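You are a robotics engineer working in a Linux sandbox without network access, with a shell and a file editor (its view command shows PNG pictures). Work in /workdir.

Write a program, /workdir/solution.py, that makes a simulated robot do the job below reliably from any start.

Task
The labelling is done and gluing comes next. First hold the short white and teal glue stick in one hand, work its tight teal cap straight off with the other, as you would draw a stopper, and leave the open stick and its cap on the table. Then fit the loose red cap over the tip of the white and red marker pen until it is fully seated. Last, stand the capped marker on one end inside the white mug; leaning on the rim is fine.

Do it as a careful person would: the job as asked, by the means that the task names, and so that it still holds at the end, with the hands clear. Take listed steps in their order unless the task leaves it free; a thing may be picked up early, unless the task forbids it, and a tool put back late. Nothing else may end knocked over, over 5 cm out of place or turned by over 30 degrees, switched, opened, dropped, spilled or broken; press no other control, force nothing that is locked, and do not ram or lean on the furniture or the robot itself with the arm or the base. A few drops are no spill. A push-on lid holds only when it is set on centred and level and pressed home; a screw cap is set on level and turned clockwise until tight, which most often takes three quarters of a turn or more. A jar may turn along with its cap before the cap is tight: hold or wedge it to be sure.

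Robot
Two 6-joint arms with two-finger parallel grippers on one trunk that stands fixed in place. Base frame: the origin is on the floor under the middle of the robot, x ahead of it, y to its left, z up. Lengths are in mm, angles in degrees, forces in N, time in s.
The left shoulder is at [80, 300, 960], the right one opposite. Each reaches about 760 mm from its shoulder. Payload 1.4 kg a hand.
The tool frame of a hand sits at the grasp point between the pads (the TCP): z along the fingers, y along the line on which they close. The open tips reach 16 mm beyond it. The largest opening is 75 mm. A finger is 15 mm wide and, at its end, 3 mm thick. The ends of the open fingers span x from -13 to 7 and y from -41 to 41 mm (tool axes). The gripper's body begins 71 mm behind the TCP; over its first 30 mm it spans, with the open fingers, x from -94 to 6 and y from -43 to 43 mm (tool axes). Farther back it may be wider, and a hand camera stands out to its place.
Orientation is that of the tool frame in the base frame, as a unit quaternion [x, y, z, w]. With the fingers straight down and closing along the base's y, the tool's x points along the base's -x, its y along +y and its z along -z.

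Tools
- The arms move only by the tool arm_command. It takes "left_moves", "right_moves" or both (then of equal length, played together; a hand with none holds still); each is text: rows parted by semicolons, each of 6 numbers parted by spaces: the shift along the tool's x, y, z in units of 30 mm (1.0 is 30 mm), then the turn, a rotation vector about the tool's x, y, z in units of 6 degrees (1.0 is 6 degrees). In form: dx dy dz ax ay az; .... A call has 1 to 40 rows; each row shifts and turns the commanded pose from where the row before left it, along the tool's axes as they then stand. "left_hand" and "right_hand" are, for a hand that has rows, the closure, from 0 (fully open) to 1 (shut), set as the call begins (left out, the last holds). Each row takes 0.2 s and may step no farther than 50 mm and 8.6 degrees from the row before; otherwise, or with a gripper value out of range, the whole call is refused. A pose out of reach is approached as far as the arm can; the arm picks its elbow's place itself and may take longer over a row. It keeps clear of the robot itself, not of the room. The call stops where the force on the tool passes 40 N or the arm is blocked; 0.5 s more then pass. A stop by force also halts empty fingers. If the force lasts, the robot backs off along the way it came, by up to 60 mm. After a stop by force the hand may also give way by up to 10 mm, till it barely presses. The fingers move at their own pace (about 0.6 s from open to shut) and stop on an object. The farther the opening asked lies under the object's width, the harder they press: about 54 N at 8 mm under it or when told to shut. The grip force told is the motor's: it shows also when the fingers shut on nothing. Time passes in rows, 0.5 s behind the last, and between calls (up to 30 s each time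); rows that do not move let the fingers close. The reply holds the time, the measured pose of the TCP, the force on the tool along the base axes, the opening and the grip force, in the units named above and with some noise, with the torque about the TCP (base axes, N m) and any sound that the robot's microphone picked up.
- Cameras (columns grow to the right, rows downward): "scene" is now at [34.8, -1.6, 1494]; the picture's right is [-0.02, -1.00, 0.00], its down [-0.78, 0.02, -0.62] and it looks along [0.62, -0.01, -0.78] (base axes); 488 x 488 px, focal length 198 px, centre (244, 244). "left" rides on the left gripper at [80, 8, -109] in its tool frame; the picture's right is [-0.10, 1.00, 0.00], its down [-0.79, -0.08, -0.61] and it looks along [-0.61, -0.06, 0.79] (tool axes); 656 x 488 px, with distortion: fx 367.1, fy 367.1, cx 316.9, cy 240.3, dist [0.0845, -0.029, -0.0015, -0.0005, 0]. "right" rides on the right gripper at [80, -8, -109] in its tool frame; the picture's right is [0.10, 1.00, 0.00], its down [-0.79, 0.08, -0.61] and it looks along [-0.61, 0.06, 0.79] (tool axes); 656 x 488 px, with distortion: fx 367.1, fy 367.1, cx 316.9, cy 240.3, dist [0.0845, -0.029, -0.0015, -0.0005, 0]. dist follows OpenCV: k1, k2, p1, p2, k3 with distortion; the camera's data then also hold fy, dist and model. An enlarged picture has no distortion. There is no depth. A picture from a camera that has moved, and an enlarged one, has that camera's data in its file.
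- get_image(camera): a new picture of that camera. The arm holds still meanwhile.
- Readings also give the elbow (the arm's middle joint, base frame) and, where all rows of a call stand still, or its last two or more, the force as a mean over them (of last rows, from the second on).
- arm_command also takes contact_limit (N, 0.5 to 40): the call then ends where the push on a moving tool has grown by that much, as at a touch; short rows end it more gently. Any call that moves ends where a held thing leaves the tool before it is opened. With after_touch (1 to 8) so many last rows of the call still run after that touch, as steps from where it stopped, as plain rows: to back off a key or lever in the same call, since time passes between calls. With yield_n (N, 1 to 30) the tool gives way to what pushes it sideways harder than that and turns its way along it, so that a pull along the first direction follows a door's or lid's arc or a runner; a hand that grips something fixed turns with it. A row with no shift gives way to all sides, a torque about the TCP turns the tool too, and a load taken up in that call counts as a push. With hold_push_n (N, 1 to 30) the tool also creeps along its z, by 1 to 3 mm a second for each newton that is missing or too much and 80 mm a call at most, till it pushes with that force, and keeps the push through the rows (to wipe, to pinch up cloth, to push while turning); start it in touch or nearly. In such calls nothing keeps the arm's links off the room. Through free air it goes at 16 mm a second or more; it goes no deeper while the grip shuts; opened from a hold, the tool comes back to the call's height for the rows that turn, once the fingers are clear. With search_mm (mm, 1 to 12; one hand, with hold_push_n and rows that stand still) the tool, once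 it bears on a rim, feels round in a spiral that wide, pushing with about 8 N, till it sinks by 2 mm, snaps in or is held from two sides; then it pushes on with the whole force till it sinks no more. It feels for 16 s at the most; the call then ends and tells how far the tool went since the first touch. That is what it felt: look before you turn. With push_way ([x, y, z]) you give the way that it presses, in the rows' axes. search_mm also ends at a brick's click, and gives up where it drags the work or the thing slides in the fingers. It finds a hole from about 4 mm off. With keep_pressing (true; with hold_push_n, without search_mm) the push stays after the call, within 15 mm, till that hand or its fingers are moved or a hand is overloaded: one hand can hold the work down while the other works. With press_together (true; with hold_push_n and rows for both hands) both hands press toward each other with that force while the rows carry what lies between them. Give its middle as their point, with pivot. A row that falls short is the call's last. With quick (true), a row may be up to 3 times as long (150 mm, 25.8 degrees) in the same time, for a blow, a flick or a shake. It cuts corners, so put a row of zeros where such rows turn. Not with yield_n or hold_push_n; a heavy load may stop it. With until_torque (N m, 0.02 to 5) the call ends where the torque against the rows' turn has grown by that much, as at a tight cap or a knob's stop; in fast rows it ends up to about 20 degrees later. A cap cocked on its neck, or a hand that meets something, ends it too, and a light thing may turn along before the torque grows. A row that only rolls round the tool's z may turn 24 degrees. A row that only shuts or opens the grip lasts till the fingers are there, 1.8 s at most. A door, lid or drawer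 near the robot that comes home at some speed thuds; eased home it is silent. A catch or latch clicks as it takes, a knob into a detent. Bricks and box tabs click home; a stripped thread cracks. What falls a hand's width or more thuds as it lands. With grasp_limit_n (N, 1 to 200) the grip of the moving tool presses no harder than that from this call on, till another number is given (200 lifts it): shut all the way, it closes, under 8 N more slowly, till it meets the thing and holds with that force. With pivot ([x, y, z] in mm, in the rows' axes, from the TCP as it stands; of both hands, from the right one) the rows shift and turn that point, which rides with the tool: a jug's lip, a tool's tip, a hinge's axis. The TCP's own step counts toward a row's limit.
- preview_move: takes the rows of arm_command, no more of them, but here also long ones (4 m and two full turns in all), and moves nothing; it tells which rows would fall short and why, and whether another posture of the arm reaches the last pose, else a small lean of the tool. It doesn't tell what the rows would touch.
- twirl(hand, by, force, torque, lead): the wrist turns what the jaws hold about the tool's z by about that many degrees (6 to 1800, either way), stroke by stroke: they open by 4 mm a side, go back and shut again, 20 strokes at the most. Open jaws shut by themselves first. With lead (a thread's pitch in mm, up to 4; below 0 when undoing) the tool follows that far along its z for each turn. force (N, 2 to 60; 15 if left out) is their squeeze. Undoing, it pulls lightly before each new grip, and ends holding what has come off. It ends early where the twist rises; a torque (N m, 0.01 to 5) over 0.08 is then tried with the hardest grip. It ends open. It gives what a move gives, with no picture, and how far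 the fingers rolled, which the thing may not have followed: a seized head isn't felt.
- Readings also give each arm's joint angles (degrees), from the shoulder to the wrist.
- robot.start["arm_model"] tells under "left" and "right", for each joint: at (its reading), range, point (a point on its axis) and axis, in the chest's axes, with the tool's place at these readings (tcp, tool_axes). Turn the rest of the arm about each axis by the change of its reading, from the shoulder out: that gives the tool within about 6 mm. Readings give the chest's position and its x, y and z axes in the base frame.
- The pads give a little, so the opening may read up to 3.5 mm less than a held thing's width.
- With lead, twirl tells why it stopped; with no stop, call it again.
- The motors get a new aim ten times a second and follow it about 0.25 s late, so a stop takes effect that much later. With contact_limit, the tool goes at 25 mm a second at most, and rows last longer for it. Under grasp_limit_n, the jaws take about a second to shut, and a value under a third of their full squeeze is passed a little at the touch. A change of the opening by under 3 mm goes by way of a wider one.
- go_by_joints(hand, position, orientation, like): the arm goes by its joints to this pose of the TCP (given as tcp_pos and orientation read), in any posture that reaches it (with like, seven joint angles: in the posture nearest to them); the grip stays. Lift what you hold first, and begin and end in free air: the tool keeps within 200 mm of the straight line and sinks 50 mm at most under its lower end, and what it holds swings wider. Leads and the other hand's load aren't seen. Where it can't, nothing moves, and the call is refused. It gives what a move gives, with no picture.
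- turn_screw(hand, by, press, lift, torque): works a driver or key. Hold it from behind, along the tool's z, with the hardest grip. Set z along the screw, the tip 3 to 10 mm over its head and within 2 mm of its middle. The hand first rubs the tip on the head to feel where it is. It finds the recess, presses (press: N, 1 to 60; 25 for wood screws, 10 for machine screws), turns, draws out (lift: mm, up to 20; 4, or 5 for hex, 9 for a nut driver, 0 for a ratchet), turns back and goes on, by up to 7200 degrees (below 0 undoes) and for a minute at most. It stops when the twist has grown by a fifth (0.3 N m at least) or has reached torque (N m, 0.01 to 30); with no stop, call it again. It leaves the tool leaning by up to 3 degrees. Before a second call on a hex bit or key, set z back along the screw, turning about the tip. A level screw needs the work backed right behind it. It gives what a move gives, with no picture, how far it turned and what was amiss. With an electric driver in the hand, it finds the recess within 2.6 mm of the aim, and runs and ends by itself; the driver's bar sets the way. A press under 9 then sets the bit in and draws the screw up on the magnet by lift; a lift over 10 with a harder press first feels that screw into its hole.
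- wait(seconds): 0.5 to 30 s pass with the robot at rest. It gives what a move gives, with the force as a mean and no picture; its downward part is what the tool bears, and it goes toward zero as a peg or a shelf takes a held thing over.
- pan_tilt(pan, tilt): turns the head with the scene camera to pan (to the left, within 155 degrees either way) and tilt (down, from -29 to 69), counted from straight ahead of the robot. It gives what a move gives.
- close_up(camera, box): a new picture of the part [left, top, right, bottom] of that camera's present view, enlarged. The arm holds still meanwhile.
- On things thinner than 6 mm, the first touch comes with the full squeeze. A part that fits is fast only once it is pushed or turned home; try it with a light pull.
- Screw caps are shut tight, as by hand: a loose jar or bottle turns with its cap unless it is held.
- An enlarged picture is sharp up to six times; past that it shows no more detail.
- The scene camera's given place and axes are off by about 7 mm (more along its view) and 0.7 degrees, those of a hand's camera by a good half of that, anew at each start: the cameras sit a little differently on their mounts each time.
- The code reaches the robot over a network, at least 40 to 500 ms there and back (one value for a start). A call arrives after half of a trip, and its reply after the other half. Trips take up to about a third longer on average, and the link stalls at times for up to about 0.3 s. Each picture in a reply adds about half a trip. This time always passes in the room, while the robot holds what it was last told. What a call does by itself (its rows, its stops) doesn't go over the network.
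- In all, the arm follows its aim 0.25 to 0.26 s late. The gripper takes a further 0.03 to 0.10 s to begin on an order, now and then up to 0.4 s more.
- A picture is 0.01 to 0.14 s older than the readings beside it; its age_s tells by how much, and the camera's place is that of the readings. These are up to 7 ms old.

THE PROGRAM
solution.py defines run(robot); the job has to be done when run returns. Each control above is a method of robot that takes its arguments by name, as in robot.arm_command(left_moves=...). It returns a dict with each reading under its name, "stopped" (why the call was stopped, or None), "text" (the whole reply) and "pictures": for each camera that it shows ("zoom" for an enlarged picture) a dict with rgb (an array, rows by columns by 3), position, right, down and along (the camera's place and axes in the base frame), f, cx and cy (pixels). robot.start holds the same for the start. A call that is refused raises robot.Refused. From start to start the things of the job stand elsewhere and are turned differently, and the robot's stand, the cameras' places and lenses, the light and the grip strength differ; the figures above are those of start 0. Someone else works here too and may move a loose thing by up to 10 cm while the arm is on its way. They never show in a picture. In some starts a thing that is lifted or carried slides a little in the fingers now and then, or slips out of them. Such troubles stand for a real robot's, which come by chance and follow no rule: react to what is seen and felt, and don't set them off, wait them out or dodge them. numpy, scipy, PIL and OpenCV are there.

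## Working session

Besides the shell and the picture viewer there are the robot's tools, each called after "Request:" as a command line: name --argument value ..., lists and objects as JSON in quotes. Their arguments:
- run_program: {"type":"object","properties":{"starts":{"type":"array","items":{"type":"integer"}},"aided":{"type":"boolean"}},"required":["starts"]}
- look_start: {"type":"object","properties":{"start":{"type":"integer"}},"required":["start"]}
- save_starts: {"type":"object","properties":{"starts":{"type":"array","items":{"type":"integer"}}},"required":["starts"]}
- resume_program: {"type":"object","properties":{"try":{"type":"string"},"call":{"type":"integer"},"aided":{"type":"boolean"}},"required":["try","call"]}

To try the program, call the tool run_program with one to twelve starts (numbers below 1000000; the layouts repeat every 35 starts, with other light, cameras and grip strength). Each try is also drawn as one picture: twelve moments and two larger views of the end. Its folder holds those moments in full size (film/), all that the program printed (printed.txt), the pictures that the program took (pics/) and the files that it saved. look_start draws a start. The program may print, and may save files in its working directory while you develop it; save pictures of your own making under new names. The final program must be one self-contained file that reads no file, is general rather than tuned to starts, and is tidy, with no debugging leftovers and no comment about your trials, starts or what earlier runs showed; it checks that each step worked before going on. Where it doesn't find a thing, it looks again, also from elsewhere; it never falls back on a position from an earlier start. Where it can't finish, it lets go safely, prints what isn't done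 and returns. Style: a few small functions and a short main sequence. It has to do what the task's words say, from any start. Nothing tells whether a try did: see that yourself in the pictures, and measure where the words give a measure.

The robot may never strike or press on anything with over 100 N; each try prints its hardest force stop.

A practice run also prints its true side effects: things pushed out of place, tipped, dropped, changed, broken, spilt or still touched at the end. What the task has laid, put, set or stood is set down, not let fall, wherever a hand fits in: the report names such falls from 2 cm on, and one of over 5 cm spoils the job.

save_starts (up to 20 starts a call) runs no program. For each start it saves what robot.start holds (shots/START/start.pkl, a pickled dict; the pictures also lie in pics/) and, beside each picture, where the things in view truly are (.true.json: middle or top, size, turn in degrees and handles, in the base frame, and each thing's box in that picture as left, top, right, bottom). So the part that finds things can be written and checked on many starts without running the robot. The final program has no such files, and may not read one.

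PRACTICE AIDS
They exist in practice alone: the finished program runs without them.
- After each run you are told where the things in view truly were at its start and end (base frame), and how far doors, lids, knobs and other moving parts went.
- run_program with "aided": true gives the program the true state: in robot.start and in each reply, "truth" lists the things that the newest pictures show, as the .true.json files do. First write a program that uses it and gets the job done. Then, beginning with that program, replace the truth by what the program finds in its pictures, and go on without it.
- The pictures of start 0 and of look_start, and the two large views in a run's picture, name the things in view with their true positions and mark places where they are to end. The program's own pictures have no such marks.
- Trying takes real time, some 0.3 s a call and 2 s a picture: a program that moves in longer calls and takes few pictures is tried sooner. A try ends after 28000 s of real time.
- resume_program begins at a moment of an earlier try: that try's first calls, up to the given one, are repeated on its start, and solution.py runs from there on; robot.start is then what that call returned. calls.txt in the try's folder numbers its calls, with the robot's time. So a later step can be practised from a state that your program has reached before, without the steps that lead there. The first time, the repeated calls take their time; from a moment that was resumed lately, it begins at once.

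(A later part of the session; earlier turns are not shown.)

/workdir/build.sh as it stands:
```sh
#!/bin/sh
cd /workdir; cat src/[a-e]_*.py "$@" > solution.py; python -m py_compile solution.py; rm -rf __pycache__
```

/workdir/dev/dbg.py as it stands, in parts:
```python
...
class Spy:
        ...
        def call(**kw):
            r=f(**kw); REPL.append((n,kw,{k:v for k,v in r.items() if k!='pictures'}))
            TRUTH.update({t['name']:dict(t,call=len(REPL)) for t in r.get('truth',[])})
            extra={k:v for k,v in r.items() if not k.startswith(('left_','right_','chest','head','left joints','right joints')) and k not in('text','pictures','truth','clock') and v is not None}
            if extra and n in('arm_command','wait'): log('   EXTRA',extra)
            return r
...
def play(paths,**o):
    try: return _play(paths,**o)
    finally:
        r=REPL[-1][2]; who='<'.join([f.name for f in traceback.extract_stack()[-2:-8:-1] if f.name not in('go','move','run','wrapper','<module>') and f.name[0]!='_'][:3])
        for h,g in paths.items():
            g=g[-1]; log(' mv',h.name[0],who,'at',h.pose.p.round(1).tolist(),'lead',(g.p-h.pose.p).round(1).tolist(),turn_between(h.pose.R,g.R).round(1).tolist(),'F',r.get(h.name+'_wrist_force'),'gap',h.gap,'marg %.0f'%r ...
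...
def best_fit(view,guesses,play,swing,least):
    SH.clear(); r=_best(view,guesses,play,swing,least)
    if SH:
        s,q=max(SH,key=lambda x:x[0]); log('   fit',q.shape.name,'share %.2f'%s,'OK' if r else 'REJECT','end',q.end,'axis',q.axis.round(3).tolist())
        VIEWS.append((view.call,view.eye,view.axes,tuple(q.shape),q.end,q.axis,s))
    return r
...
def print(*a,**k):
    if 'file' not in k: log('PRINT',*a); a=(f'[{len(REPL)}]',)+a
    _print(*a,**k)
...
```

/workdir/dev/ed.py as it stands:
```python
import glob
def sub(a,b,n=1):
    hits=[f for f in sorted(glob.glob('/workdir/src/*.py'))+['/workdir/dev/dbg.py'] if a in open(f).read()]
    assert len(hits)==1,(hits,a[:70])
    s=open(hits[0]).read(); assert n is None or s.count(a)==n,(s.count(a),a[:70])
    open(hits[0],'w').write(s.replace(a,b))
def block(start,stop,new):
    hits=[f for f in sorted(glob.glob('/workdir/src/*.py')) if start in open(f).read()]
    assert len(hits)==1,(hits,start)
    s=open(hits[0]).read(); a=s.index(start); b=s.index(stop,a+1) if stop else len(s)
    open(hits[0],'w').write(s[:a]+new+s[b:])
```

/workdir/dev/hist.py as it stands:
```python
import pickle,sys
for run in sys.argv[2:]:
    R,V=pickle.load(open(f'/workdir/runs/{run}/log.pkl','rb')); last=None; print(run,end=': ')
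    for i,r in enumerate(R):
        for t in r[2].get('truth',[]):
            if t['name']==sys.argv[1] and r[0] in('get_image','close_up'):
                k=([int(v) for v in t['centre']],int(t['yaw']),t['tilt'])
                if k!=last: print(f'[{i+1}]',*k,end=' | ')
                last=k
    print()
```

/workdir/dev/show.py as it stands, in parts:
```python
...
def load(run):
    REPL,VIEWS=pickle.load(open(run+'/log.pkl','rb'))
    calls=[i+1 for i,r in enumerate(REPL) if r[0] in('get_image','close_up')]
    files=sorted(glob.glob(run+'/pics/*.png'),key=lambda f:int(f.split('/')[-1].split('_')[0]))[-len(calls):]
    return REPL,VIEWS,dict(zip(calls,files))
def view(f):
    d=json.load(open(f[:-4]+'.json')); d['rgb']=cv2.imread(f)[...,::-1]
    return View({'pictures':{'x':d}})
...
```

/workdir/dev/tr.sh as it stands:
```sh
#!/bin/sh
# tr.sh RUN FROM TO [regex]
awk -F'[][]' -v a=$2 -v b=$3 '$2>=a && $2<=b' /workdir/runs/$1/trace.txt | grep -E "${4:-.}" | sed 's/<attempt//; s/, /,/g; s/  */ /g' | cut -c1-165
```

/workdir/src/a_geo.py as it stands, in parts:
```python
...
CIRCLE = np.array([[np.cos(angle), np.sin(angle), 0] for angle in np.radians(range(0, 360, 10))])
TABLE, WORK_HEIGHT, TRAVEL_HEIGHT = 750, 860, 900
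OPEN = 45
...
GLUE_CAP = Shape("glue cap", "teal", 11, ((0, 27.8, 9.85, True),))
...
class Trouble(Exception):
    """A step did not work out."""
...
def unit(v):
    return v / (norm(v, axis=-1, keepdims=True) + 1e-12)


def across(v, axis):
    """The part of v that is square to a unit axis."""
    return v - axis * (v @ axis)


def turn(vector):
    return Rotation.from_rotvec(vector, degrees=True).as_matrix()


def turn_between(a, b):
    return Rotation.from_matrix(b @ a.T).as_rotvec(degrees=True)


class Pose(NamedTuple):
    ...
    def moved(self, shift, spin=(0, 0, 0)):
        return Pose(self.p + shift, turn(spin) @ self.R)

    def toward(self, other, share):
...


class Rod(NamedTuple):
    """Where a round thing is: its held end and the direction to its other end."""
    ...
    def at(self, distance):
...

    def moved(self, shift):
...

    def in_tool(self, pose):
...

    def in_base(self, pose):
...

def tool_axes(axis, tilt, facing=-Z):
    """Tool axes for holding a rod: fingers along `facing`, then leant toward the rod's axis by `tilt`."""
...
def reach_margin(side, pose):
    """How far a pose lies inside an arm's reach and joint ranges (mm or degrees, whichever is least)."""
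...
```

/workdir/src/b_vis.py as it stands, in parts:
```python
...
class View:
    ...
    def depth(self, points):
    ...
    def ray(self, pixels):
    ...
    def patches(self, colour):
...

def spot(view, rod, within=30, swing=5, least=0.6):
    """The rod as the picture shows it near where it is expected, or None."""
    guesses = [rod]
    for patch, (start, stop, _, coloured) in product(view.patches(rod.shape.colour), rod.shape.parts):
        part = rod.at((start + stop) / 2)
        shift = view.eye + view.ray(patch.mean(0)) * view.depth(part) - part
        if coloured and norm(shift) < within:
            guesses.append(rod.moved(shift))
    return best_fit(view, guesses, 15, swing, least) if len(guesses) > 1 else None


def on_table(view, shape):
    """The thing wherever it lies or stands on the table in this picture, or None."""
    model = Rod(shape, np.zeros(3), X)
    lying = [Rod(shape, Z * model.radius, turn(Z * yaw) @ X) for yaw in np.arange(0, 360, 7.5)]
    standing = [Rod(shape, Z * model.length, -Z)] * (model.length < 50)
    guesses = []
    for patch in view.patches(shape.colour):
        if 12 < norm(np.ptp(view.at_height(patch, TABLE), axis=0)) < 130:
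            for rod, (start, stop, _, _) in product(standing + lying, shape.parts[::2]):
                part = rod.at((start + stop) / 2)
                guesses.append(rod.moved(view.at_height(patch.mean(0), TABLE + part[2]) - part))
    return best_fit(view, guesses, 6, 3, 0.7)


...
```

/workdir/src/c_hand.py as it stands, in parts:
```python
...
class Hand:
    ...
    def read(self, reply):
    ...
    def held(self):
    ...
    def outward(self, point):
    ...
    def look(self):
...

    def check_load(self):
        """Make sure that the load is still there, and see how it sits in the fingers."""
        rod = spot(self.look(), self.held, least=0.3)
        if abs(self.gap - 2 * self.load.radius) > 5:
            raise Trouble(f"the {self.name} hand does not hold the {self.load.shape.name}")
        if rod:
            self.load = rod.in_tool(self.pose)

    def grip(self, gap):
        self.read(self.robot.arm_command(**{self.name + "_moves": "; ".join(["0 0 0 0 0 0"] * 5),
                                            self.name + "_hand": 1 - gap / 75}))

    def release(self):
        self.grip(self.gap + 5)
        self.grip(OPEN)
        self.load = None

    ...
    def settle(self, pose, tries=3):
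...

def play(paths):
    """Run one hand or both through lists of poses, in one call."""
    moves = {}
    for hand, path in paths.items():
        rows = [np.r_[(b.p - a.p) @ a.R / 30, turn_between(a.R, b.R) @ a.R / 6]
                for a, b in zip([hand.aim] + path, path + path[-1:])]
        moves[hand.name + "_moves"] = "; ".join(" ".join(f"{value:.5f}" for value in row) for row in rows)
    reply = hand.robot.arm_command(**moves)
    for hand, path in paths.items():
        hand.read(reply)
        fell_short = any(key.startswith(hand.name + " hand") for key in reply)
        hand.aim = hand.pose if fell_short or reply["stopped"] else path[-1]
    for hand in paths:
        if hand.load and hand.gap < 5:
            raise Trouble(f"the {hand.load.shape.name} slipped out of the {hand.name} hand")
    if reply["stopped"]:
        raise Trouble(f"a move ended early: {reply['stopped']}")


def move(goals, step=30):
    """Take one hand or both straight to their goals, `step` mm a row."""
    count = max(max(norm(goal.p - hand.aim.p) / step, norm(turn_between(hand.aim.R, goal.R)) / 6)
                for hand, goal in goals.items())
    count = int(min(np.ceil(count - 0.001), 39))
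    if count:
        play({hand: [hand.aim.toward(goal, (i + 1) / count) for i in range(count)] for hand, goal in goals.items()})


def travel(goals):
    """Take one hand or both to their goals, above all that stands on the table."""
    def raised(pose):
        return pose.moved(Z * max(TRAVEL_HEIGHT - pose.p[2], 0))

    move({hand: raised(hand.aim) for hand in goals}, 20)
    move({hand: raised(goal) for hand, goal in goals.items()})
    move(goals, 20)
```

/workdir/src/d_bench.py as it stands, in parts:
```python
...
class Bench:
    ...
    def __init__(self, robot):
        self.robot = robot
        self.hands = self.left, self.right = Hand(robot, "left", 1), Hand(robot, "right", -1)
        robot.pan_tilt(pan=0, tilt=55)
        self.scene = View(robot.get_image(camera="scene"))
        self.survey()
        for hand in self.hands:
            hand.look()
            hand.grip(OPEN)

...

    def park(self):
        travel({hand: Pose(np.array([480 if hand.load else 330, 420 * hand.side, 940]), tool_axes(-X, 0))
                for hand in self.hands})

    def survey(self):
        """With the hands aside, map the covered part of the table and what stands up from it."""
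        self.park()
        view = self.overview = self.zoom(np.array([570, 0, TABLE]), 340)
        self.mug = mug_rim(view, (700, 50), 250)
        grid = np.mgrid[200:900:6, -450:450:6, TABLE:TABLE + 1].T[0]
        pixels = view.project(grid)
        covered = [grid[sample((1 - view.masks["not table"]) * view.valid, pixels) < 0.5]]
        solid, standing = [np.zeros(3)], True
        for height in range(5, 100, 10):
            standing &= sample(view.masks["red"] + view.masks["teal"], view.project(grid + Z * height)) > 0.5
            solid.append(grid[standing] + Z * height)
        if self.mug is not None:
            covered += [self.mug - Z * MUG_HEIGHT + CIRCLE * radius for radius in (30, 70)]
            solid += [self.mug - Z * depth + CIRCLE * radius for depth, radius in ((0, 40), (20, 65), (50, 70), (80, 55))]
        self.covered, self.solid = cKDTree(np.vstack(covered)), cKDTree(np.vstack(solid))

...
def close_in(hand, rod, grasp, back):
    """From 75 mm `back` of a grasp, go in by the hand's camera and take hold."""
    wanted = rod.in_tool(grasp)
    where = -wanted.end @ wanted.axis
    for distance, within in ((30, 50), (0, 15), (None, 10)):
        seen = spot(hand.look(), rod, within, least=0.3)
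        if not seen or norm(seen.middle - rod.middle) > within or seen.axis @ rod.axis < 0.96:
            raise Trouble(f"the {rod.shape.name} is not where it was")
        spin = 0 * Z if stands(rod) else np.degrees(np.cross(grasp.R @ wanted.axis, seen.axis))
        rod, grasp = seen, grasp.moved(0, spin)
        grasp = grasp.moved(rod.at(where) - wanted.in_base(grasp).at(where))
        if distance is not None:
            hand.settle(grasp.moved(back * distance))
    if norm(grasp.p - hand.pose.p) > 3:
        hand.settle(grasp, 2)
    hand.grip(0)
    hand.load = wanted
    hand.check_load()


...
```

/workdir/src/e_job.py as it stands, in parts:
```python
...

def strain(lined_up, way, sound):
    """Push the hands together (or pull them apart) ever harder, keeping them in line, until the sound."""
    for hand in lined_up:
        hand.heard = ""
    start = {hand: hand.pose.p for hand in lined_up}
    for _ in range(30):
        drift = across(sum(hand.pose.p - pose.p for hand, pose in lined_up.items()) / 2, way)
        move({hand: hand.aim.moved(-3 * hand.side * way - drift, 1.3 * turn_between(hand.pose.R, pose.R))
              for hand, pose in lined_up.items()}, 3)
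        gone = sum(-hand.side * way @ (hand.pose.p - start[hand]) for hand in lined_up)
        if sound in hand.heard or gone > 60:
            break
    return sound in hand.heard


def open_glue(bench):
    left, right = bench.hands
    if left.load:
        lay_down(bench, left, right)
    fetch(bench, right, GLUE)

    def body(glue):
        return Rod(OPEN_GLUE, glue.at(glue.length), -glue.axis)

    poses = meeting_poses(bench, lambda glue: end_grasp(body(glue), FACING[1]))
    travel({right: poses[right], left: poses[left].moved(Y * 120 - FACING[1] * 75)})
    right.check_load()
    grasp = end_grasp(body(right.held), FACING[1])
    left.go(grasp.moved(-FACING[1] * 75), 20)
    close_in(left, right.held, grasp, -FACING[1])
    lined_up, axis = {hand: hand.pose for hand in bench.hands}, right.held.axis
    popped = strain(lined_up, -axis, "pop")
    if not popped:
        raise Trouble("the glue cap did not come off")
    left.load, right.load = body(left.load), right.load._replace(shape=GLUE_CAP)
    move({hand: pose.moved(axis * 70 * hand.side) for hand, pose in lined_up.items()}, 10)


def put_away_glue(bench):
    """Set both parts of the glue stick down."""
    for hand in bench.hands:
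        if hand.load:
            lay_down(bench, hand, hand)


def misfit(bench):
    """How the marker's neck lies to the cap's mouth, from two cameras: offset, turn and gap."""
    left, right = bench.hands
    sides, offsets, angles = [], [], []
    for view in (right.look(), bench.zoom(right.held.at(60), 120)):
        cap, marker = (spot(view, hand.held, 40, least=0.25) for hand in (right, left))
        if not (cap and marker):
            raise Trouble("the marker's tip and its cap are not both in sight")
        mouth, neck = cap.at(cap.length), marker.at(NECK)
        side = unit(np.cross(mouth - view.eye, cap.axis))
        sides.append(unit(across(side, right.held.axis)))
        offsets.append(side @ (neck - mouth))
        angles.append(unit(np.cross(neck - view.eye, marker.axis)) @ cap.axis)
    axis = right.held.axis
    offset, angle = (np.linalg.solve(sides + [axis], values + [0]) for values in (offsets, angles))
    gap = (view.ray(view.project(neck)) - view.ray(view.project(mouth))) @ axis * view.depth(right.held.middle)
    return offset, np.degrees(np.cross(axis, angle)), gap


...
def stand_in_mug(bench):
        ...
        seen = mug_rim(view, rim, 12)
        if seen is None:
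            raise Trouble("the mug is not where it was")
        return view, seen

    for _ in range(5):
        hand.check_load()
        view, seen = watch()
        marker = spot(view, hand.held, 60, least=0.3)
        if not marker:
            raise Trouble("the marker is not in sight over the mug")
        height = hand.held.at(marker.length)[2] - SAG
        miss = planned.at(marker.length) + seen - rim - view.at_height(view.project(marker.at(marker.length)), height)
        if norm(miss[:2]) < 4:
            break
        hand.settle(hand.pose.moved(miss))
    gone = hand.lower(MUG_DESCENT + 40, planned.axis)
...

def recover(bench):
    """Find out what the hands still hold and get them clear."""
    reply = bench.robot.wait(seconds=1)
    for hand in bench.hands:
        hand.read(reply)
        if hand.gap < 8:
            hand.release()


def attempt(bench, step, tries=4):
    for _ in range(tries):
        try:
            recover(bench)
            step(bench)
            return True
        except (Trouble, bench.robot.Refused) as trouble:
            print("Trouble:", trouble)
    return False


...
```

View /workdir/runs/017_start24/film.png

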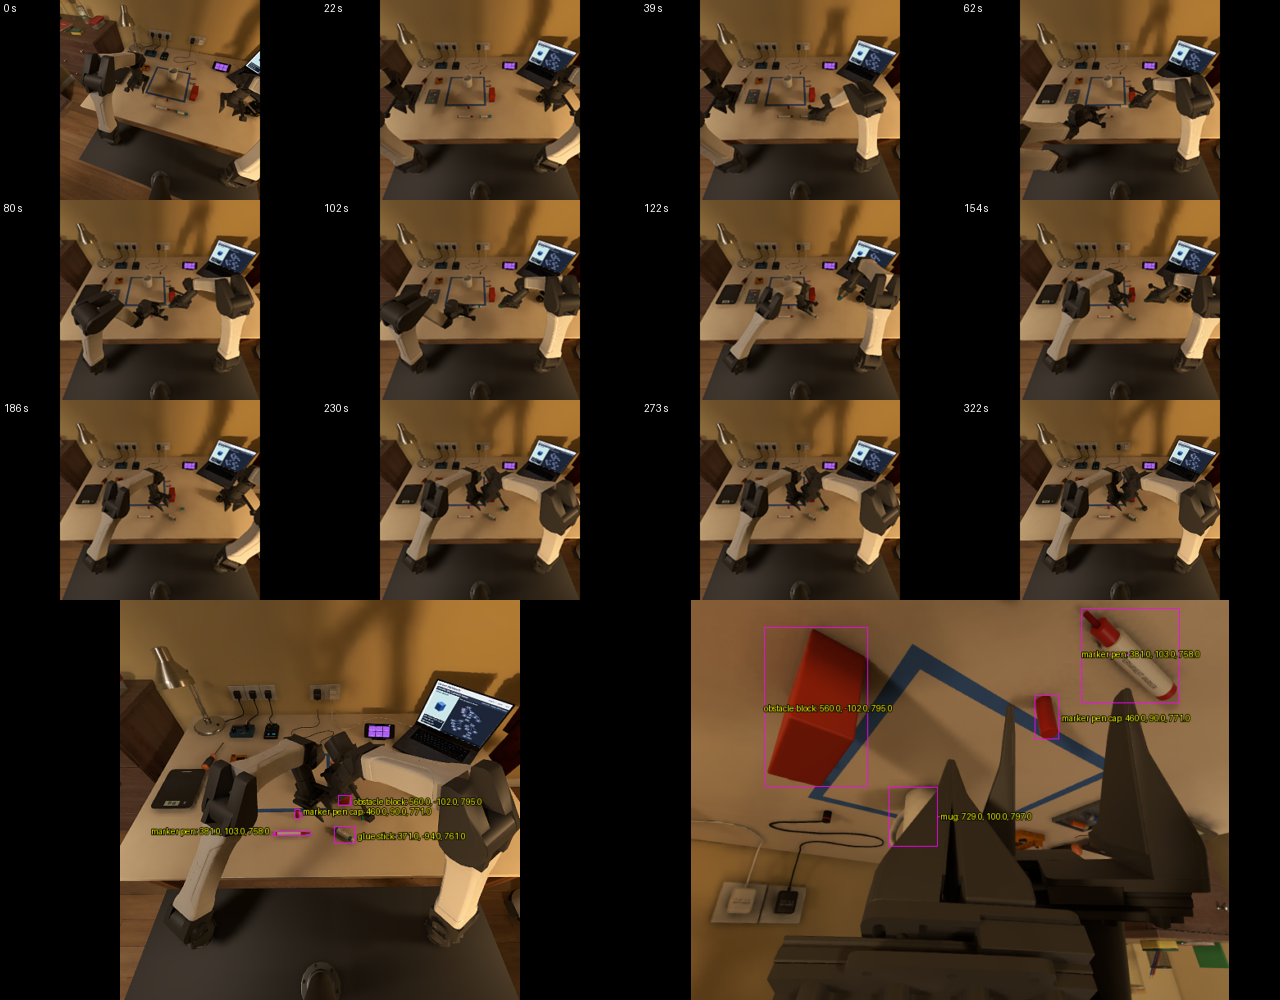

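```bash
cd /workdir && PYTHONPATH=$PYTHONPATH:dev python - <<'EOF'
from ed import *
block('def spot(view','def on_table','''def spot(view, *expected, within=30, least=0.3):
    """The rod as the picture shows it near where it is expected, or None."""
    guesses, shape = [], expected[0].shape
    for rod, patch, (start, stop, _, coloured) in product(expected, view.patches(shape.colour), shape.parts):
        part = rod.at((start + stop) / 2)
        shift = view.eye + view.ray(patch.mean(0)) * view.depth(part) - part
        if coloured and norm(shift) < within:
            guesses.append(rod.moved(shift))
    return best_fit(view, [*expected, *guesses], 15, 5, least) if view.patches(shape.colour) else None


''')
sub("spot(hand.look(), rod, within, least=0.3)","spot(hand.look(), rod, within=within)")
sub("spot(view, hand.held, 40, least=0.25)","spot(view, hand.held, within=40, least=0.25)")
sub("spot(view, hand.held, 60, least=0.3)","spot(view, hand.held, within=60)")
block('    def check_load','    def grip','''    def check_load(self):
        """Make sure that the load is still there, and see how it has slid or swung in the fingers."""
        view, (shape, end, axis) = self.look(), self.load
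        if abs(self.gap - 2 * self.load.radius) > 4:
            raise Trouble(f"the {self.name} hand does not hold the {shape.name}")
        swung = [Rod(shape, turn(Y * angle) @ across(end, Y), turn(Y * angle) @ unit(across(axis, Y)))
                 for angle in (0, -12, 12, -24, 24)]
        rod = spot(view, *(rod.in_base(self.pose) for rod in swung), within=20)
        if rod:
            self.load = rod.in_tool(self.pose)

''')
block('def play(paths)',None,'''def play(paths):
    """Run one hand or both through lists of poses, in one call. Tells whether all were within reach."""
    moves = {}
    for hand, path in paths.items():
        rows = [np.r_[(b.p - a.p) @ a.R / 30, turn_between(a.R, b.R) @ a.R / 6]
                for a, b in zip([hand.aim] + path, path + path[-1:])]
        moves[hand.name + "_moves"] = "; ".join(" ".join(f"{value:.5f}" for value in row) for row in rows)
    reply = hand.robot.arm_command(**moves)
    reached = not any("out of reach" in key for key in reply)
    for hand, path in paths.items():
        hand.read(reply)
        hand.aim = path[-1] if reached and not reply["stopped"] else hand.pose
    for hand in paths:
        if hand.load and hand.gap < 5:
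            raise Trouble(f"the {hand.load.shape.name} slipped out of the {hand.name} hand")
    if reply["stopped"]:
        raise Trouble(f"a move ended early: {reply['stopped']}")
    return reached


def move(goals, step=30):
    """Take one hand or both straight to their goals, `step` mm a row. Tells whether they were within reach."""
    count = max(max(norm(goal.p - hand.aim.p) / step, norm(turn_between(hand.aim.R, goal.R)) / 6)
                for hand, goal in goals.items())
    shares = np.linspace(0, 1, int(min(count + 1.999, 40)))[1:]
    paths = {hand: [hand.aim.toward(goal, share) for share in shares] for hand, goal in goals.items()}
    return play(paths) if len(shares) else True


def travel(goals):
    """Take one hand or both to their goals, above all that stands on the table."""
    def raised(hand, pose):
        up = Z * max(TRAVEL_HEIGHT - pose.p[2], 0)
        options = [pose.moved(up - hand.outward(pose.p) * back) for back in (0, 20, 40, 60)]
        return max(options, key=lambda option: min(reach_margin(hand.side, option), 3))

    if not (move({hand: raised(hand, hand.aim) for hand in goals}, 20)
            and move({hand: raised(hand, goal) for hand, goal in goals.items()})
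            and move(goals, 20)):
        raise Trouble("a hand did not get to where it was sent")


''')
sub('''        self.survey()
        for hand in self.hands:
            hand.look()''','''        travel({hand: Pose(np.array([330, 420 * hand.side, 930]), tool_axes(-X, 0)) for hand in self.hands})
        for hand in self.hands:
            hand.look()''')
block('    def park','    def survey','''    def park(self):
        travel({hand: Pose(np.array([440, 390 * hand.side, 920]), tool_axes(-Y * hand.side, 25, turn(Y * -25) @ -Z))
                for hand in self.hands})

''')
sub("TRAVEL_HEIGHT = 750, 860, 900","TRAVEL_HEIGHT = 750, 860, 895")
sub('''        hand.settle(grasp, 2)
''','''        hand.settle(grasp, 2)
    if norm(grasp.p - hand.pose.p) > 6:
        raise Trouble(f"the {hand.name} hand does not get at the {rod.shape.name}")
''')
block('def strain','def open_glue','''def strain(lined_up, way, sound):
    """Press the hands together (or pull them apart) ever harder, keeping them in line.

    Tells whether the parts gave way, with the sound or by a long way."""
    start = {hand: hand.pose.p for hand in lined_up}
    for hand in lined_up:
        hand.heard = ""
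    for _ in range(32):
        drift = across(sum(hand.pose.p - pose.p for hand, pose in lined_up.items()) / 2, way)
        reached = move({hand: hand.aim.moved(-3 * hand.side * way - drift, 1.3 * turn_between(hand.pose.R, pose.R))
                        for hand, pose in lined_up.items()}, 3)
        if sound in hand.heard or sum(hand.side * way @ (start[hand] - hand.pose.p) for hand in lined_up) > 45:
            return True
        if not reached:
            break
    return False


''')
block('    lined_up, axis = {hand: hand.pose for hand in bench.hands}, right.held.axis\n    popped','def put_away_glue','''    if not strain({hand: hand.pose for hand in bench.hands}, -right.held.axis, "pop"):
        raise Trouble("the glue cap did not come off")
    left.load, right.load = body(left.load), right.load._replace(shape=GLUE_CAP)


''')
block('def recover','def attempt','''def recover(bench):
    """After trouble: end any strain, open the hands that hold nothing of their own, and draw them apart."""
    left, right = bench.hands
    reply = bench.robot.wait(seconds=1)
    for hand in bench.hands:
        hand.read(reply)
    move({hand: hand.pose for hand in bench.hands}, 5)
    for hand in bench.hands:
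        if not hand.load or abs(hand.gap - 2 * hand.load.radius) > 8:
            hand.release()
    if left.load and right.load and left.load.shape is right.load.shape:
        left.release()
    if norm(left.pose.p - right.pose.p) < 180:
        move({hand: hand.aim.moved(Y * hand.side * 50) for hand in bench.hands}, 4)


''')
block('def attempt','def run','''def attempt(bench, step, tries=5):
    for number in range(tries):
        try:
            if number:
                recover(bench)
            step(bench)
            return True
        except (Trouble, bench.robot.Refused) as trouble:
            print("Trouble:", trouble)
    return False


''')
sub("        self.grip(self.gap + 5)\n","        self.grip(min(self.gap + 5, OPEN))\n")
EOF
./build.sh dev/dbg.py
```

```text
(no output)
```

Request:
run_program --starts '[0,9,24,31,16,7]' --aided true

```text
start 0: the program ran to its end; ended at 423 s after 300 calls; force stops 0; side effects: glue stick/cap on the floor; marker is still touched; marker/cap is still touched; picture: runs/018_start0/film.png
truly, at the start (base frame, mm): glue stick middle [430.0, -141.0, 760.0], turned 0.0 degrees; marker pen middle [431.0, 3.0, 758.0], turned 0.0 degrees; mug middle [667.0, -6.0, 797.0], turned -126.0 degrees; rechargeable cell middle [579.0, 310.0, 760.0], turned -90.0 degrees; rechargeable cell middle [613.0, 310.0, 760.0], turned 90.0 degrees; left robot wheel middle [570.0, -594.0, 779.0], turned to -0.0 degrees (shut 0.0, open 360.0); cell tray middle [630.0, 310.0, 755.0], turned -90.0 degrees; glue stick cap middle [430.0, -174.0, 760.0], turned 0.0 degrees; rechargeable cell middle [647.0, 310.0, 760.0], turned -90.0 degrees; wheeled robot middle [590.0, -647.0, 814.0], turned -140.0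 degrees
truly, at the end (base frame, mm): glue stick middle [363.0, 140.0, 761.0], turned 1.0 degrees; marker pen middle [428.0, -13.0, 897.0], turned -33.0 degrees; mug middle [667.0, -6.0, 797.0], turned -126.0 degrees; marker pen cap middle [475.0, -169.0, 863.0], turned -169.0 degrees; obstacle block middle [615.0, -201.0, 795.0], turned 1.0 degrees; blue usb stick middle [748.0, -186.0, 754.0], turned -174.0 degrees; rechargeable cell middle [579.0, 310.0, 760.0], turned -90.0 degrees; rechargeable cell middle [613.0, 310.0, 760.0], turned 90.0 degrees; cell tray middle [630.0, 310.0, 755.0], turned -90.0 degrees; rechargeable cell middle [647.0, 310.0, 760.0], turned -90.0 degrees; rechargeable cell middle [681.0, 310.0, 760.0], turned 90.0 degrees
truly, parts that move: left robot wheel turns from 0 (shut) to 360 (open) degrees: -0 at the start, -0 to -0 on the way, -0 at the end; scale tare button slides from 0 (shut) to 2 (open) mm: -0 at the start, -0 to -0 on the way, -0 at the end; test button slides from 0 (shut) to 2 (open) mm: -0 at the start, -0 to -0 on the way, -0 at the end; cell tester bay spring contact slides from 0 (shut) to 4 (open) mm: -0 at the start, -0 to -0 on the way, -0 at the end
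[153] Trouble: the marker is not where it was
[257] Trouble: the marker's tip and its cap are not both in sight
[270] Trouble: a move ended early: stopped in row 6 (right hand): the arm was blocked (forearm on something outside); the commanded pose is now the measured one
[285] Trouble: the marker's tip and its cap are not both in sight
[300] Trouble: the marker's tip and its cap are not both in sight
[300] Not done: cap the marker; stand the marker in the mug

start 9: the program ran to its end; ended at 373 s after 276 calls; force stops 0; side effects: marker is still touched; marker/cap is still touched; picture: runs/018_start9/film.png
truly, at the start (base frame, mm): glue stick middle [480.0, 9.0, 760.0], turned 0.0 degrees; marker pen middle [481.0, 153.0, 758.0], turned 0.0 degrees; mug middle [697.0, 148.0, 797.0], turned 89.0 degrees; glue stick cap middle [480.0, -24.0, 760.0], turned 0.0 degrees; wheeled robot middle [640.0, -497.0, 814.0], turned -140.0 degrees; obstacle block middle [660.0, -52.0, 795.0], turned 0.0 degrees; marker pen cap middle [560.0, 140.0, 771.0], turned -90.0 degrees
truly, at the end (base frame, mm): glue stick middle [402.0, 99.0, 761.0], turned 0.0 degrees; marker pen middle [468.0, -15.0, 855.0], turned -2.0 degrees; mug middle [697.0, 148.0, 797.0], turned 89.0 degrees; marker pen cap middle [468.0, -144.0, 855.0], turned -177.0 degrees; glue stick cap middle [403.0, -138.0, 761.0], turned 1.0 degrees; obstacle block middle [660.0, -52.0, 795.0], turned 0.0 degrees; left robot wheel middle [621.0, -444.0, 779.0], turned to -0.0 degrees (shut 0.0, open 360.0); blue usb stick middle [799.0, -36.0, 754.0], turned -174.0 degrees; wheeled robot middle [640.0, -497.0, 814.0], turned -140.0 degrees; red usb stick middle [859.0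, -31.0, 754.0], turned -174.0 degrees
truly, parts that move: scale tare button slides from 0 (shut) to 2 (open) mm: -0 at the start, -0 to -0 on the way, -0 at the end; left robot wheel turns from 0 (shut) to 360 (open) degrees: -0 at the start, -0 to -0 on the way, -0 at the end; cell tester bay spring contact slides from 0 (shut) to 4 (open) mm: -0 at the start, -0 to -0 on the way, -0 at the end; robot power switch slides from 0 (shut) to 7 (open) mm: 7 at the start, 7 to 7 on the way, 7 at the end
[213] Trouble: the marker's tip and its cap are not both in sight
[229] Trouble: the marker's tip and its cap are not both in sight
[244] Trouble: the marker's tip and its cap are not both in sight
[260] Trouble: the marker's tip and its cap are not both in sight
[276] Trouble: the marker's tip and its cap are not both in sight
[276] Not done: cap the marker; stand the marker in the mug

start 24: the program ran to its end; ended at 522 s after 282 calls; force stops 0; side effects: marker is still touched; marker/cap is still touched; picture: runs/018_start24/film.png
truly, at the start (base frame, mm): glue stick middle [380.0, -41.0, 760.0], turned 0.0 degrees; marker pen middle [381.0, 103.0, 758.0], turned 0.0 degrees; mug middle [729.0, 100.0, 797.0], turned -25.0 degrees; rechargeable cell middle [529.0, 410.0, 760.0], turned -90.0 degrees; marker pen cap middle [460.0, 90.0, 771.0], turned -90.0 degrees; cell tray middle [580.0, 410.0, 755.0], turned -90.0 degrees; left robot wheel middle [521.0, -494.0, 779.0], turned to -0.0 degrees (shut 0.0, open 360.0); glue stick cap middle [380.0, -74.0, 760.0], turned 0.0 degrees; obstacle block middle [560.0, -102.0, 795.0], turned 0.0 degrees; rechargeable cell middle [631.0, 410.0, 760.0], turned 90.0 degrees; wheeled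 robot middle [540.0, -547.0, 814.0], turned -140.0 degrees; scale tare button middle [519.0, 560.0, 769.0], slid to -0.0 (shut 0.0, open 2.0); blue usb stick middle [699.0, -86.0, 754.0], turned -174.0 degrees; scale middle [605.0, 615.0, 759.0], turned -90.0 degrees; cell tester middle [768.0, 395.0, 764.0], turned -84.0 degrees; red usb stick middle [759.0, -81.0, 754.0], turned -174.0 degrees
truly, at the end (base frame, mm): glue stick middle [582.0, 143.0, 760.0], turned 2.0 degrees; marker pen middle [383.0, 9.0, 882.0], turned -53.0 degrees; mug middle [729.0, 100.0, 797.0], turned -25.0 degrees; marker pen cap middle [410.0, -165.0, 861.0], turned 162.0 degrees; glue stick cap middle [403.0, -139.0, 760.0], turned 0.0 degrees; obstacle block middle [560.0, -102.0, 795.0], turned 0.0 degrees; blue usb stick middle [699.0, -86.0, 754.0], turned -174.0 degrees; left robot wheel middle [521.0, -494.0, 779.0], turned to -0.0 degrees (shut 0.0, open 360.0); red usb stick middle [759.0, -81.0, 754.0], turned -174.0 degrees; wheeled robot middle [540.0, -547.0, 814.0], turned -140.0 degrees; rechargeable cell middle [563.0, 410.0, 760.0], turned 90.0 degrees
truly, parts that move: left robot wheel turns from 0 (shut) to 360 (open) degrees: -0 at the start, -0 to -0 on the way, -0 at the end; scale tare button slides from 0 (shut) to 2 (open) mm: -0 at the start, -0 to -0 on the way, -0 at the end; test button slides from 0 (shut) to 2 (open) mm: -0 at the start, -0 to -0 on the way, -0 at the end; cell tester bay spring contact slides from 0 (shut) to 4 (open) mm: -0 at the start, -0 to -0 on the way, -0 at the end; trackpad slides from 0 (shut) to 1 (open) mm: -0 at the start, -0 to -0 on the way, -0 at the end
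[218] Trouble: the marker's tip and its cap are not both in sight
[234] Trouble: the marker's tip and its cap are not both in sight
[250] Trouble: the marker's tip and its cap are not both in sight
[266] Trouble: the marker's tip and its cap are not both in sight
[282] Trouble: the marker's tip and its cap are not both in sight
[282] Not done: cap the marker; stand the marker in the mug

start 31: the program ran to its end; ended at 772 s after 487 calls; force stops 0; side effects: marker is still touched; marker/cap is still touched; picture: runs/018_start31/film.png
truly, at the start (base frame, mm): glue stick middle [430.0, 9.0, 760.0], turned 0.0 degrees; marker pen middle [431.0, 153.0, 758.0], turned 0.0 degrees; mug middle [776.0, 184.0, 797.0], turned 6.0 degrees; left robot wheel middle [571.0, -444.0, 779.0], turned to -0.0 degrees (shut 0.0, open 360.0); wheeled robot middle [590.0, -497.0, 814.0], turned -140.0 degrees; robot power switch middle [606.0, -507.0, 846.0], slid to 7.0 (shut 0.0, open 7.0); glue stick cap middle [430.0, -24.0, 760.0], turned 0.0 degrees; obstacle block middle [610.0, -52.0, 795.0], turned 0.0 degrees; marker pen cap middle [510.0, 140.0, 771.0], turned -90.0 degrees
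truly, at the end (base frame, mm): glue stick middle [356.0, 99.0, 761.0], turned -1.0 degrees; marker pen middle [448.0, -14.0, 863.0], turned -3.0 degrees; mug middle [776.0, 184.0, 797.0], turned 6.0 degrees; marker pen cap middle [441.0, -84.0, 867.0], turned 172.0 degrees; glue stick cap middle [402.0, -141.0, 760.0], turned 2.0 degrees; obstacle block middle [610.0, -52.0, 795.0], turned 0.0 degrees; blue usb stick middle [749.0, -36.0, 754.0], turned -174.0 degrees; left robot wheel middle [571.0, -444.0, 779.0], turned to -0.0 degrees (shut 0.0, open 360.0); red usb stick middle [809.0, -31.0, 754.0], turned -174.0 degrees; wheeled robot middle [590.0, -497.0, 814.0], turned -140.0 degrees
truly, parts that move: left robot wheel turns from 0 (shut) to 360 (open) degrees: -0 at the start, -0 to -0 on the way, -0 at the end; robot power switch slides from 0 (shut) to 7 (open) mm: 7 at the start, 7 to 7 on the way, 7 at the end; scale tare button slides from 0 (shut) to 2 (open) mm: -0 at the start, -0 to -0 on the way, -0 at the end; cell tester bay spring contact slides from 0 (shut) to 4 (open) mm: -0 at the start, -0 to -0 on the way, -0 at the end; test button slides from 0 (shut) to 2 (open) mm: -0 at the start, -0 to -0 on the way, -0 at the end; trackpad slides from 0 (shut) to 1 (open) mm: -0 at the start, -0 to -0 on the way, -0 at the end
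[220] Trouble: a move ended early: stopped in row 3 (right hand): the arm was blocked; the commanded pose is now the measured one
[294] Trouble: a move ended early: stopped in row 3 (right hand): the arm was blocked; the commanded pose is now the measured one
[368] Trouble: a move ended early: stopped in row 3 (right hand): the arm was blocked; the commanded pose is now the measured one
[416] Trouble: the marker's tip and its cap are not both in sight
[487] Trouble: a move ended early: stopped in row 3 (right hand): the arm was blocked; the commanded pose is now the measured one
[487] Not done: cap the marker; stand the marker in the mug

start 16: the program ran to its end; ended at 412 s after 280 calls; force stops 0; side effects: glue stick was pushed out of place; picture: runs/018_start16/film.png
truly, at the start (base frame, mm): glue stick middle [480.0, -191.0, 760.0], turned 0.0 degrees; marker pen middle [481.0, -47.0, 758.0], turned 0.0 degrees; mug middle [744.0, 5.0, 797.0], turned 162.0 degrees; glue stick cap middle [480.0, -224.0, 760.0], turned 0.0 degrees; rechargeable cell middle [629.0, 260.0, 760.0], turned -90.0 degrees; obstacle block middle [660.0, -252.0, 795.0], turned 0.0 degrees; rechargeable cell middle [663.0, 260.0, 760.0], turned 90.0 degrees; marker pen cap middle [560.0, -60.0, 771.0], turned -90.0 degrees; cell tray middle [680.0, 260.0, 755.0], turned -90.0 degrees; rechargeable cell middle [697.0, 260.0, 760.0], turned -90.0 degrees; wire offcut middle [721.0, 350.0, 751.0], turned -70.0 degrees; rechargeable cell middle [731.0, 260.0, 760.0], turned 90.0 degrees; scale middle [705.0, 465.0, 759.0], turned -90.0 degrees; left robot wheel middle [621.0, -644.0, 779.0], turned to -0.0 degrees (shut 0.0, open 360.0); blue usb stick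 middle [799.0, -236.0, 754.0], turned -174.0 degrees
truly, at the end (base frame, mm): glue stick middle [402.0, 101.0, 760.0], turned -3.0 degrees; marker pen middle [750.0, 5.0, 823.0], turned 29.0 degrees; mug middle [744.0, 5.0, 797.0], turned 162.0 degrees; rechargeable cell middle [629.0, 260.0, 760.0], turned -90.0 degrees; obstacle block middle [660.0, -252.0, 795.0], turned 0.0 degrees; glue stick cap middle [403.0, -142.0, 761.0], turned -1.0 degrees; rechargeable cell middle [663.0, 260.0, 760.0], turned 90.0 degrees; cell tray middle [680.0, 260.0, 755.0], turned -90.0 degrees; scale middle [705.0, 465.0, 759.0], turned -90.0 degrees; rechargeable cell middle [697.0, 260.0, 760.0], turned -90.0 degrees; left robot wheel middle [621.0, -644.0, 779.0], turned to -0.0 degrees (shut 0.0, open 360.0); rechargeable cell middle [731.0, 260.0, 760.0], turned 90.0 degrees; wheeled robot middle [640.0, -697.0, 814.0], turned -140.0 degrees; blue usb stick middle [799.0, -236.0, 754.0], turned -174.0 degrees
truly, parts that move: left robot wheel turns from 0 (shut) to 360 (open) degrees: -0 at the start, -0 to -0 on the way, -0 at the end; scale tare button slides from 0 (shut) to 2 (open) mm: -0 at the start, -0 to -0 on the way, -0 at the end; robot power switch slides from 0 (shut) to 7 (open) mm: 7 at the start, 7 to 7 on the way, 7 at the end; test button slides from 0 (shut) to 2 (open) mm: -0 at the start, -0 to -0 on the way, -0 at the end; cell tester bay spring contact slides from 0 (shut) to 4 (open) mm: -0 at the start, -0 to -0 on the way, -0 at the end
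[146] Trouble: the marker is not where it was
[280] Done.

start 7: the program ran to its end; ended at 559 s after 330 calls; force stops 0; side effects: marker is still touched; marker/cap is still touched; picture: runs/018_start7/film.png
truly, at the start (base frame, mm): glue stick middle [530.0, -91.0, 760.0], turned 0.0 degrees; marker pen middle [531.0, 53.0, 758.0], turned 0.0 degrees; mug middle [748.0, -15.0, 797.0], turned -103.0 degrees; glue stick cap middle [530.0, -124.0, 760.0], turned 0.0 degrees; rechargeable cell middle [679.0, 360.0, 760.0], turned -90.0 degrees; rechargeable cell middle [713.0, 360.0, 760.0], turned 90.0 degrees; marker pen cap middle [610.0, 40.0, 771.0], turned -90.0 degrees; obstacle block middle [710.0, -152.0, 795.0], turned 0.0 degrees; cell tray middle [730.0, 360.0, 755.0], turned -90.0 degrees; rechargeable cell middle [747.0, 360.0, 760.0], turned -90.0 degrees; left robot wheel middle [671.0, -544.0, 779.0], turned to -0.0 degrees (shut 0.0, open 360.0); rechargeable cell middle [781.0, 360.0, 760.0], turned 90.0 degrees; wheeled robot middle [690.0, -597.0, 814.0], turned -140.0 degrees
truly, at the end (base frame, mm): glue stick middle [440.0, 102.0, 760.0], turned -1.0 degrees; marker pen middle [477.0, -13.0, 875.0], turned -17.0 degrees; mug middle [748.0, -15.0, 797.0], turned -103.0 degrees; marker pen cap middle [516.0, -170.0, 872.0], turned 118.0 degrees; glue stick cap middle [424.0, -146.0, 760.0], turned -5.0 degrees; obstacle block middle [710.0, -152.0, 795.0], turned 0.0 degrees; blue usb stick middle [849.0, -136.0, 754.0], turned -174.0 degrees; rechargeable cell middle [679.0, 360.0, 760.0], turned -90.0 degrees; red usb stick middle [909.0, -131.0, 754.0], turned -174.0 degrees; rechargeable cell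 middle [713.0, 360.0, 760.0], turned 90.0 degrees; cell tray middle [730.0, 360.0, 755.0], turned -90.0 degrees; rechargeable cell middle [747.0, 360.0, 760.0], turned -90.0 degrees
truly, parts that move: left robot wheel turns from 0 (shut) to 360 (open) degrees: -0 at the start, -0 to -0 on the way, -0 at the end; scale tare button slides from 0 (shut) to 2 (open) mm: -0 at the start, -0 to -0 on the way, -0 at the end; robot power switch slides from 0 (shut) to 7 (open) mm: 7 at the start, 7 to 7 on the way, 7 at the end; test button slides from 0 (shut) to 2 (open) mm: -0 at the start, -0 to -0 on the way, -0 at the end; right robot wheel turns from 0 (shut) to 360 (open) degrees: -0 at the start, -0 to -0 on the way, -0 at the end
[115] Trouble: no hand gets at the red cap
[284] Trouble: the marker's tip and its cap are not both in sight
[300] Trouble: the marker's tip and its cap are not both in sight
[315] Trouble: the marker's tip and its cap are not both in sight
[330] Trouble: the marker's tip and its cap are not both in sight
[330] Not done: cap the marker; stand the marker in the mug
```

```bash
cd /workdir; tail -qn1 runs/018*/trace.txt
```

```text
[300] real 713 s
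[280] real 681 s
[282] real 862 s
[487] real 1285 s
[330] real 897 s
[276] real 642 s
```

```bash
cd /workdir; python dev/hist.py 'glue stick cap' 018_start0 018_start7; python dev/hist.py 'obstacle block' 018_start0;  python dev/hist.py 'marker pen' 018_start0; dev/tr.sh 018_start0 96 118 | tail -12; dev/tr.sh 018_start0 150 257 'LOAD|EXTRA|PRINT|cap_marker at' | grep -v 'park\|take<'| tail -22
```

```text
018_start0: [4] [430, -174, 760] 0 90 | [33] [431, -171, 760] 1 90 | [36] [416, -170, 799] 2 88 | [41] [515, -83, 871] 0 89 | [44] [515, -83, 870] 0 89 | [53] [515, -82, 870] 0 89 | [56] [515, -82, 869] 0 89 | [74] [445, -383, 910] 1 84 | [80] [445, -383, 911] 1 84 | [96] [445, -383, 911] 0 84 | [102] [384, -143, 796] 1 90 | [120] [386, -140, 760] 1 90 | 
018_start7: [4] [530, -124, 760] 0 90 | [33] [534, -123, 760] -1 90 | [36] [520, -123, 794] 0 90 | [41] [518, -88, 861] -4 87 | [44] [517, -88, 861] -4 87 | [48] [517, -87, 861] -4 87 | [52] [517, -87, 860] -4 87 | [71] [451, -379, 907] -5 87 | [94] [450, -379, 907] -5 87 | [96] [450, -379, 908] -5 87 | [100] [427, -148, 784] -3 88 | [115] [424, -146, 760] -5 90 | 
018_start0: [8] [610, -202, 795] 0 0 | [256] [615, -201, 795] 1 0 | 
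018_start0: [4] [431, 3, 758] 0 90 | [153] [424, -74, 759] 0 90 | [176] [416, -78, 759] -12 90 | [179] [411, -73, 795] -11 91 | [184] [463, 19, 873] 0 89 | [191] [461, -37, 870] -1 89 | [196] [461, -37, 871] -1 89 | [211] [461, -38, 871] -1 89 | [228] [468, -31, 870] 1 89 | [256] [449, -32, 875] -35 61 | [265] [409, 25, 899] -34 63 | [277] [431, 45, 897] -33 63 | [284] [428, -11, 899] -34 63 | [292] [430, 45, 898] -33 63 | [299] [428, -13, 897] -33 63 | 
[106] mv r lower<lay_down<put_away_glue at [383.5,-145.0,784.5] lead [-3.6,1.1,-3.9] [0.2,0.8,-0.3] F [0.6,-0.3,1.5] gap 20.1 marg 22
[107] mv r lower<lay_down<put_away_glue at [383.5,-144.9,779.9] lead [-3.6,1.0,-3.3] [0.2,0.8,-0.3] F [-0.2,-0.7,2.5] gap 20.1 marg 22
[108] mv r lower<lay_down<put_away_glue at [383.9,-144.5,776.4] lead [-4.0,0.6,-3.8] [0.2,0.8,-0.3] F [0.4,-0.7,1.7] gap 20.1 marg 22
[109] mv r lower<lay_down<put_away_glue at [383.8,-144.6,772.6] lead [-3.9,0.7,-4.0] [0.3,0.8,-0.2] F [0.5,0.4,0.8] gap 20.1 marg 22
[110] mv r lower<lay_down<put_away_glue at [383.3,-144.5,768.3] lead [-3.4,0.6,-3.7] [0.3,0.8,-0.2] F [0.2,-0.1,1.7] gap 20.1 marg 22
[111] mv r lower<lay_down<put_away_glue at [383.0,-144.4,764.4] lead [-3.1,0.5,-3.8] [0.2,0.8,-0.2] F [1.6,-0.7,0.2] gap 20.1 marg 22
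[112] mv r lower<lay_down<put_away_glue at [383.6,-144.1,763.4] lead [-3.7,0.2,-6.8] [-0.1,0.9,-0.3] F [-0.3,-0.7,4.4] gap 20.1 marg 22
[113] mv r lower<lay_down<put_away_glue at [383.9,-142.9,763.0] lead [-4.0,-1.0,-10.4] [-1.0,0.9,-0.2] F [-0.8,-0.1,5.6] gap 20.1 marg 22
[114] mv r lower<lay_down<put_away_glue at [383.7,-142.5,763.7] lead [-3.8,-1.4,-4.1] [-1.0,0.9,-0.2] F [1.9,-1.0,0.3] gap 20.1 marg 22
[117] mv r lay_down<put_away_glue at [378.1,-143.7,816.0] lead [1.8,-0.2,3.6] [-0.5,-0.7,0.1] F [0.7,-0.1,-2.2] gap 44.9 marg 22
[118] mv l travel<park<survey at [438.1,390.4,920.1] lead [1.9,-0.4,-0.1] [-0.3,-0.2,0.1] F [-1.6,-2.2,-0.4] gap 44.7 marg 39
[118] mv r travel<park<survey at [377.3,-144.7,892.6] lead [2.6,0.8,2.4] [-0.4,-0.8,0.1] F [0.2,0.2,-1.5] gap 44.9 marg 22
[153] PRINT Trouble: the marker is not where it was
[174] EXTRA {'heard': 'thud'}
[176] LOAD left marker [-21.14 -0.15 -3.47] [0.85 0.01 0.53] gap 15.6 held mid [416.73 -78.21 757.57]
[179] LOAD left marker [-21.81 -0.17 -2.89] [ 0.84 -0.01 0.54] gap 15.6 held mid [411.93 -72.38 792.58]
[184] LOAD left marker [-21.17 -0.08 -3.75] [ 0.83 -0.01 0.56] gap 15.6 held mid [471.25 19.66 862.65]
[186] LOAD right red cap [ 6.97 -0.91 -10.31] [0.19 0.02 0.98] gap 15.8 held mid [ 469.67 -164.22 867.18]
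[193] mv r line_up<enter_neck<cap_marker at [457.3,-139.8,869.1] lead [-4.0,2.9,-8.4] [0.8,2.0,0.6] F [-2.3,2.0,3.9] gap 15.8 marg -5
[194] EXTRA {'the right forearm leant on something,up to 13 N': ''}
[195] EXTRA {'the right forearm leant on something,up to 5 N': ''}
[198] EXTRA {'the right forearm leant on something,up to 9 N': ''}
[198] mv r line_up<enter_neck<cap_marker at [447.5,-136.7,850.1] lead [-3.0,3.5,-0.8] [-0.2,-0.5,0.5] F [2.1,-2.2,-1.2] gap 15.8 marg 7
[199] EXTRA {'the right forearm leant on something,up to 5 N': ''}
[203] mv r line_up<enter_neck<cap_marker at [446.8,-135.7,849.4] lead [3.6,-1.7,7.3] [-0.5,-1.1,-0.1] F [0.2,0.9,-2.3] gap 15.8 marg 10
[208] mv r line_up<enter_neck<cap_marker at [453.7,-139.4,859.1] lead [0.3,-1.6,-1.6] [0.6,0.4,-0.3] F [-3.3,2.4,2.0] gap 15.8 marg 8
[220] mv r line_up<enter_neck<cap_marker at [451.8,-123.8,857.0] lead [0.2,1.1,3.3] [0.9,-0.1,-0.1] F [-2.5,2.0,0.4] gap 15.8 marg 8
[223] mv r circle<enter_neck<cap_marker at [455.8,-112.3,860.3] lead [-3.9,3.6,0.3] [0.9,0.4,0.7] F [3.8,-2.7,-2.2] gap 15.8 marg 7
[224] mv r circle<enter_neck<cap_marker at [453.7,-111.8,857.5] lead [-1.8,3.1,3.1] [0.6,-0.4,0.6] F [-0.6,0.7,-1.1] gap 15.8 marg 7
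[254] EXTRA {'right hand out of reach,approached as far as the arm can': 'row 14 (row 14: joint 4 at its end (1 is at the shoulder); short by 5.0 mm and 2.0 degrees)
[257] PRINT Trouble: the marker's tip and its cap are not both in sight
```

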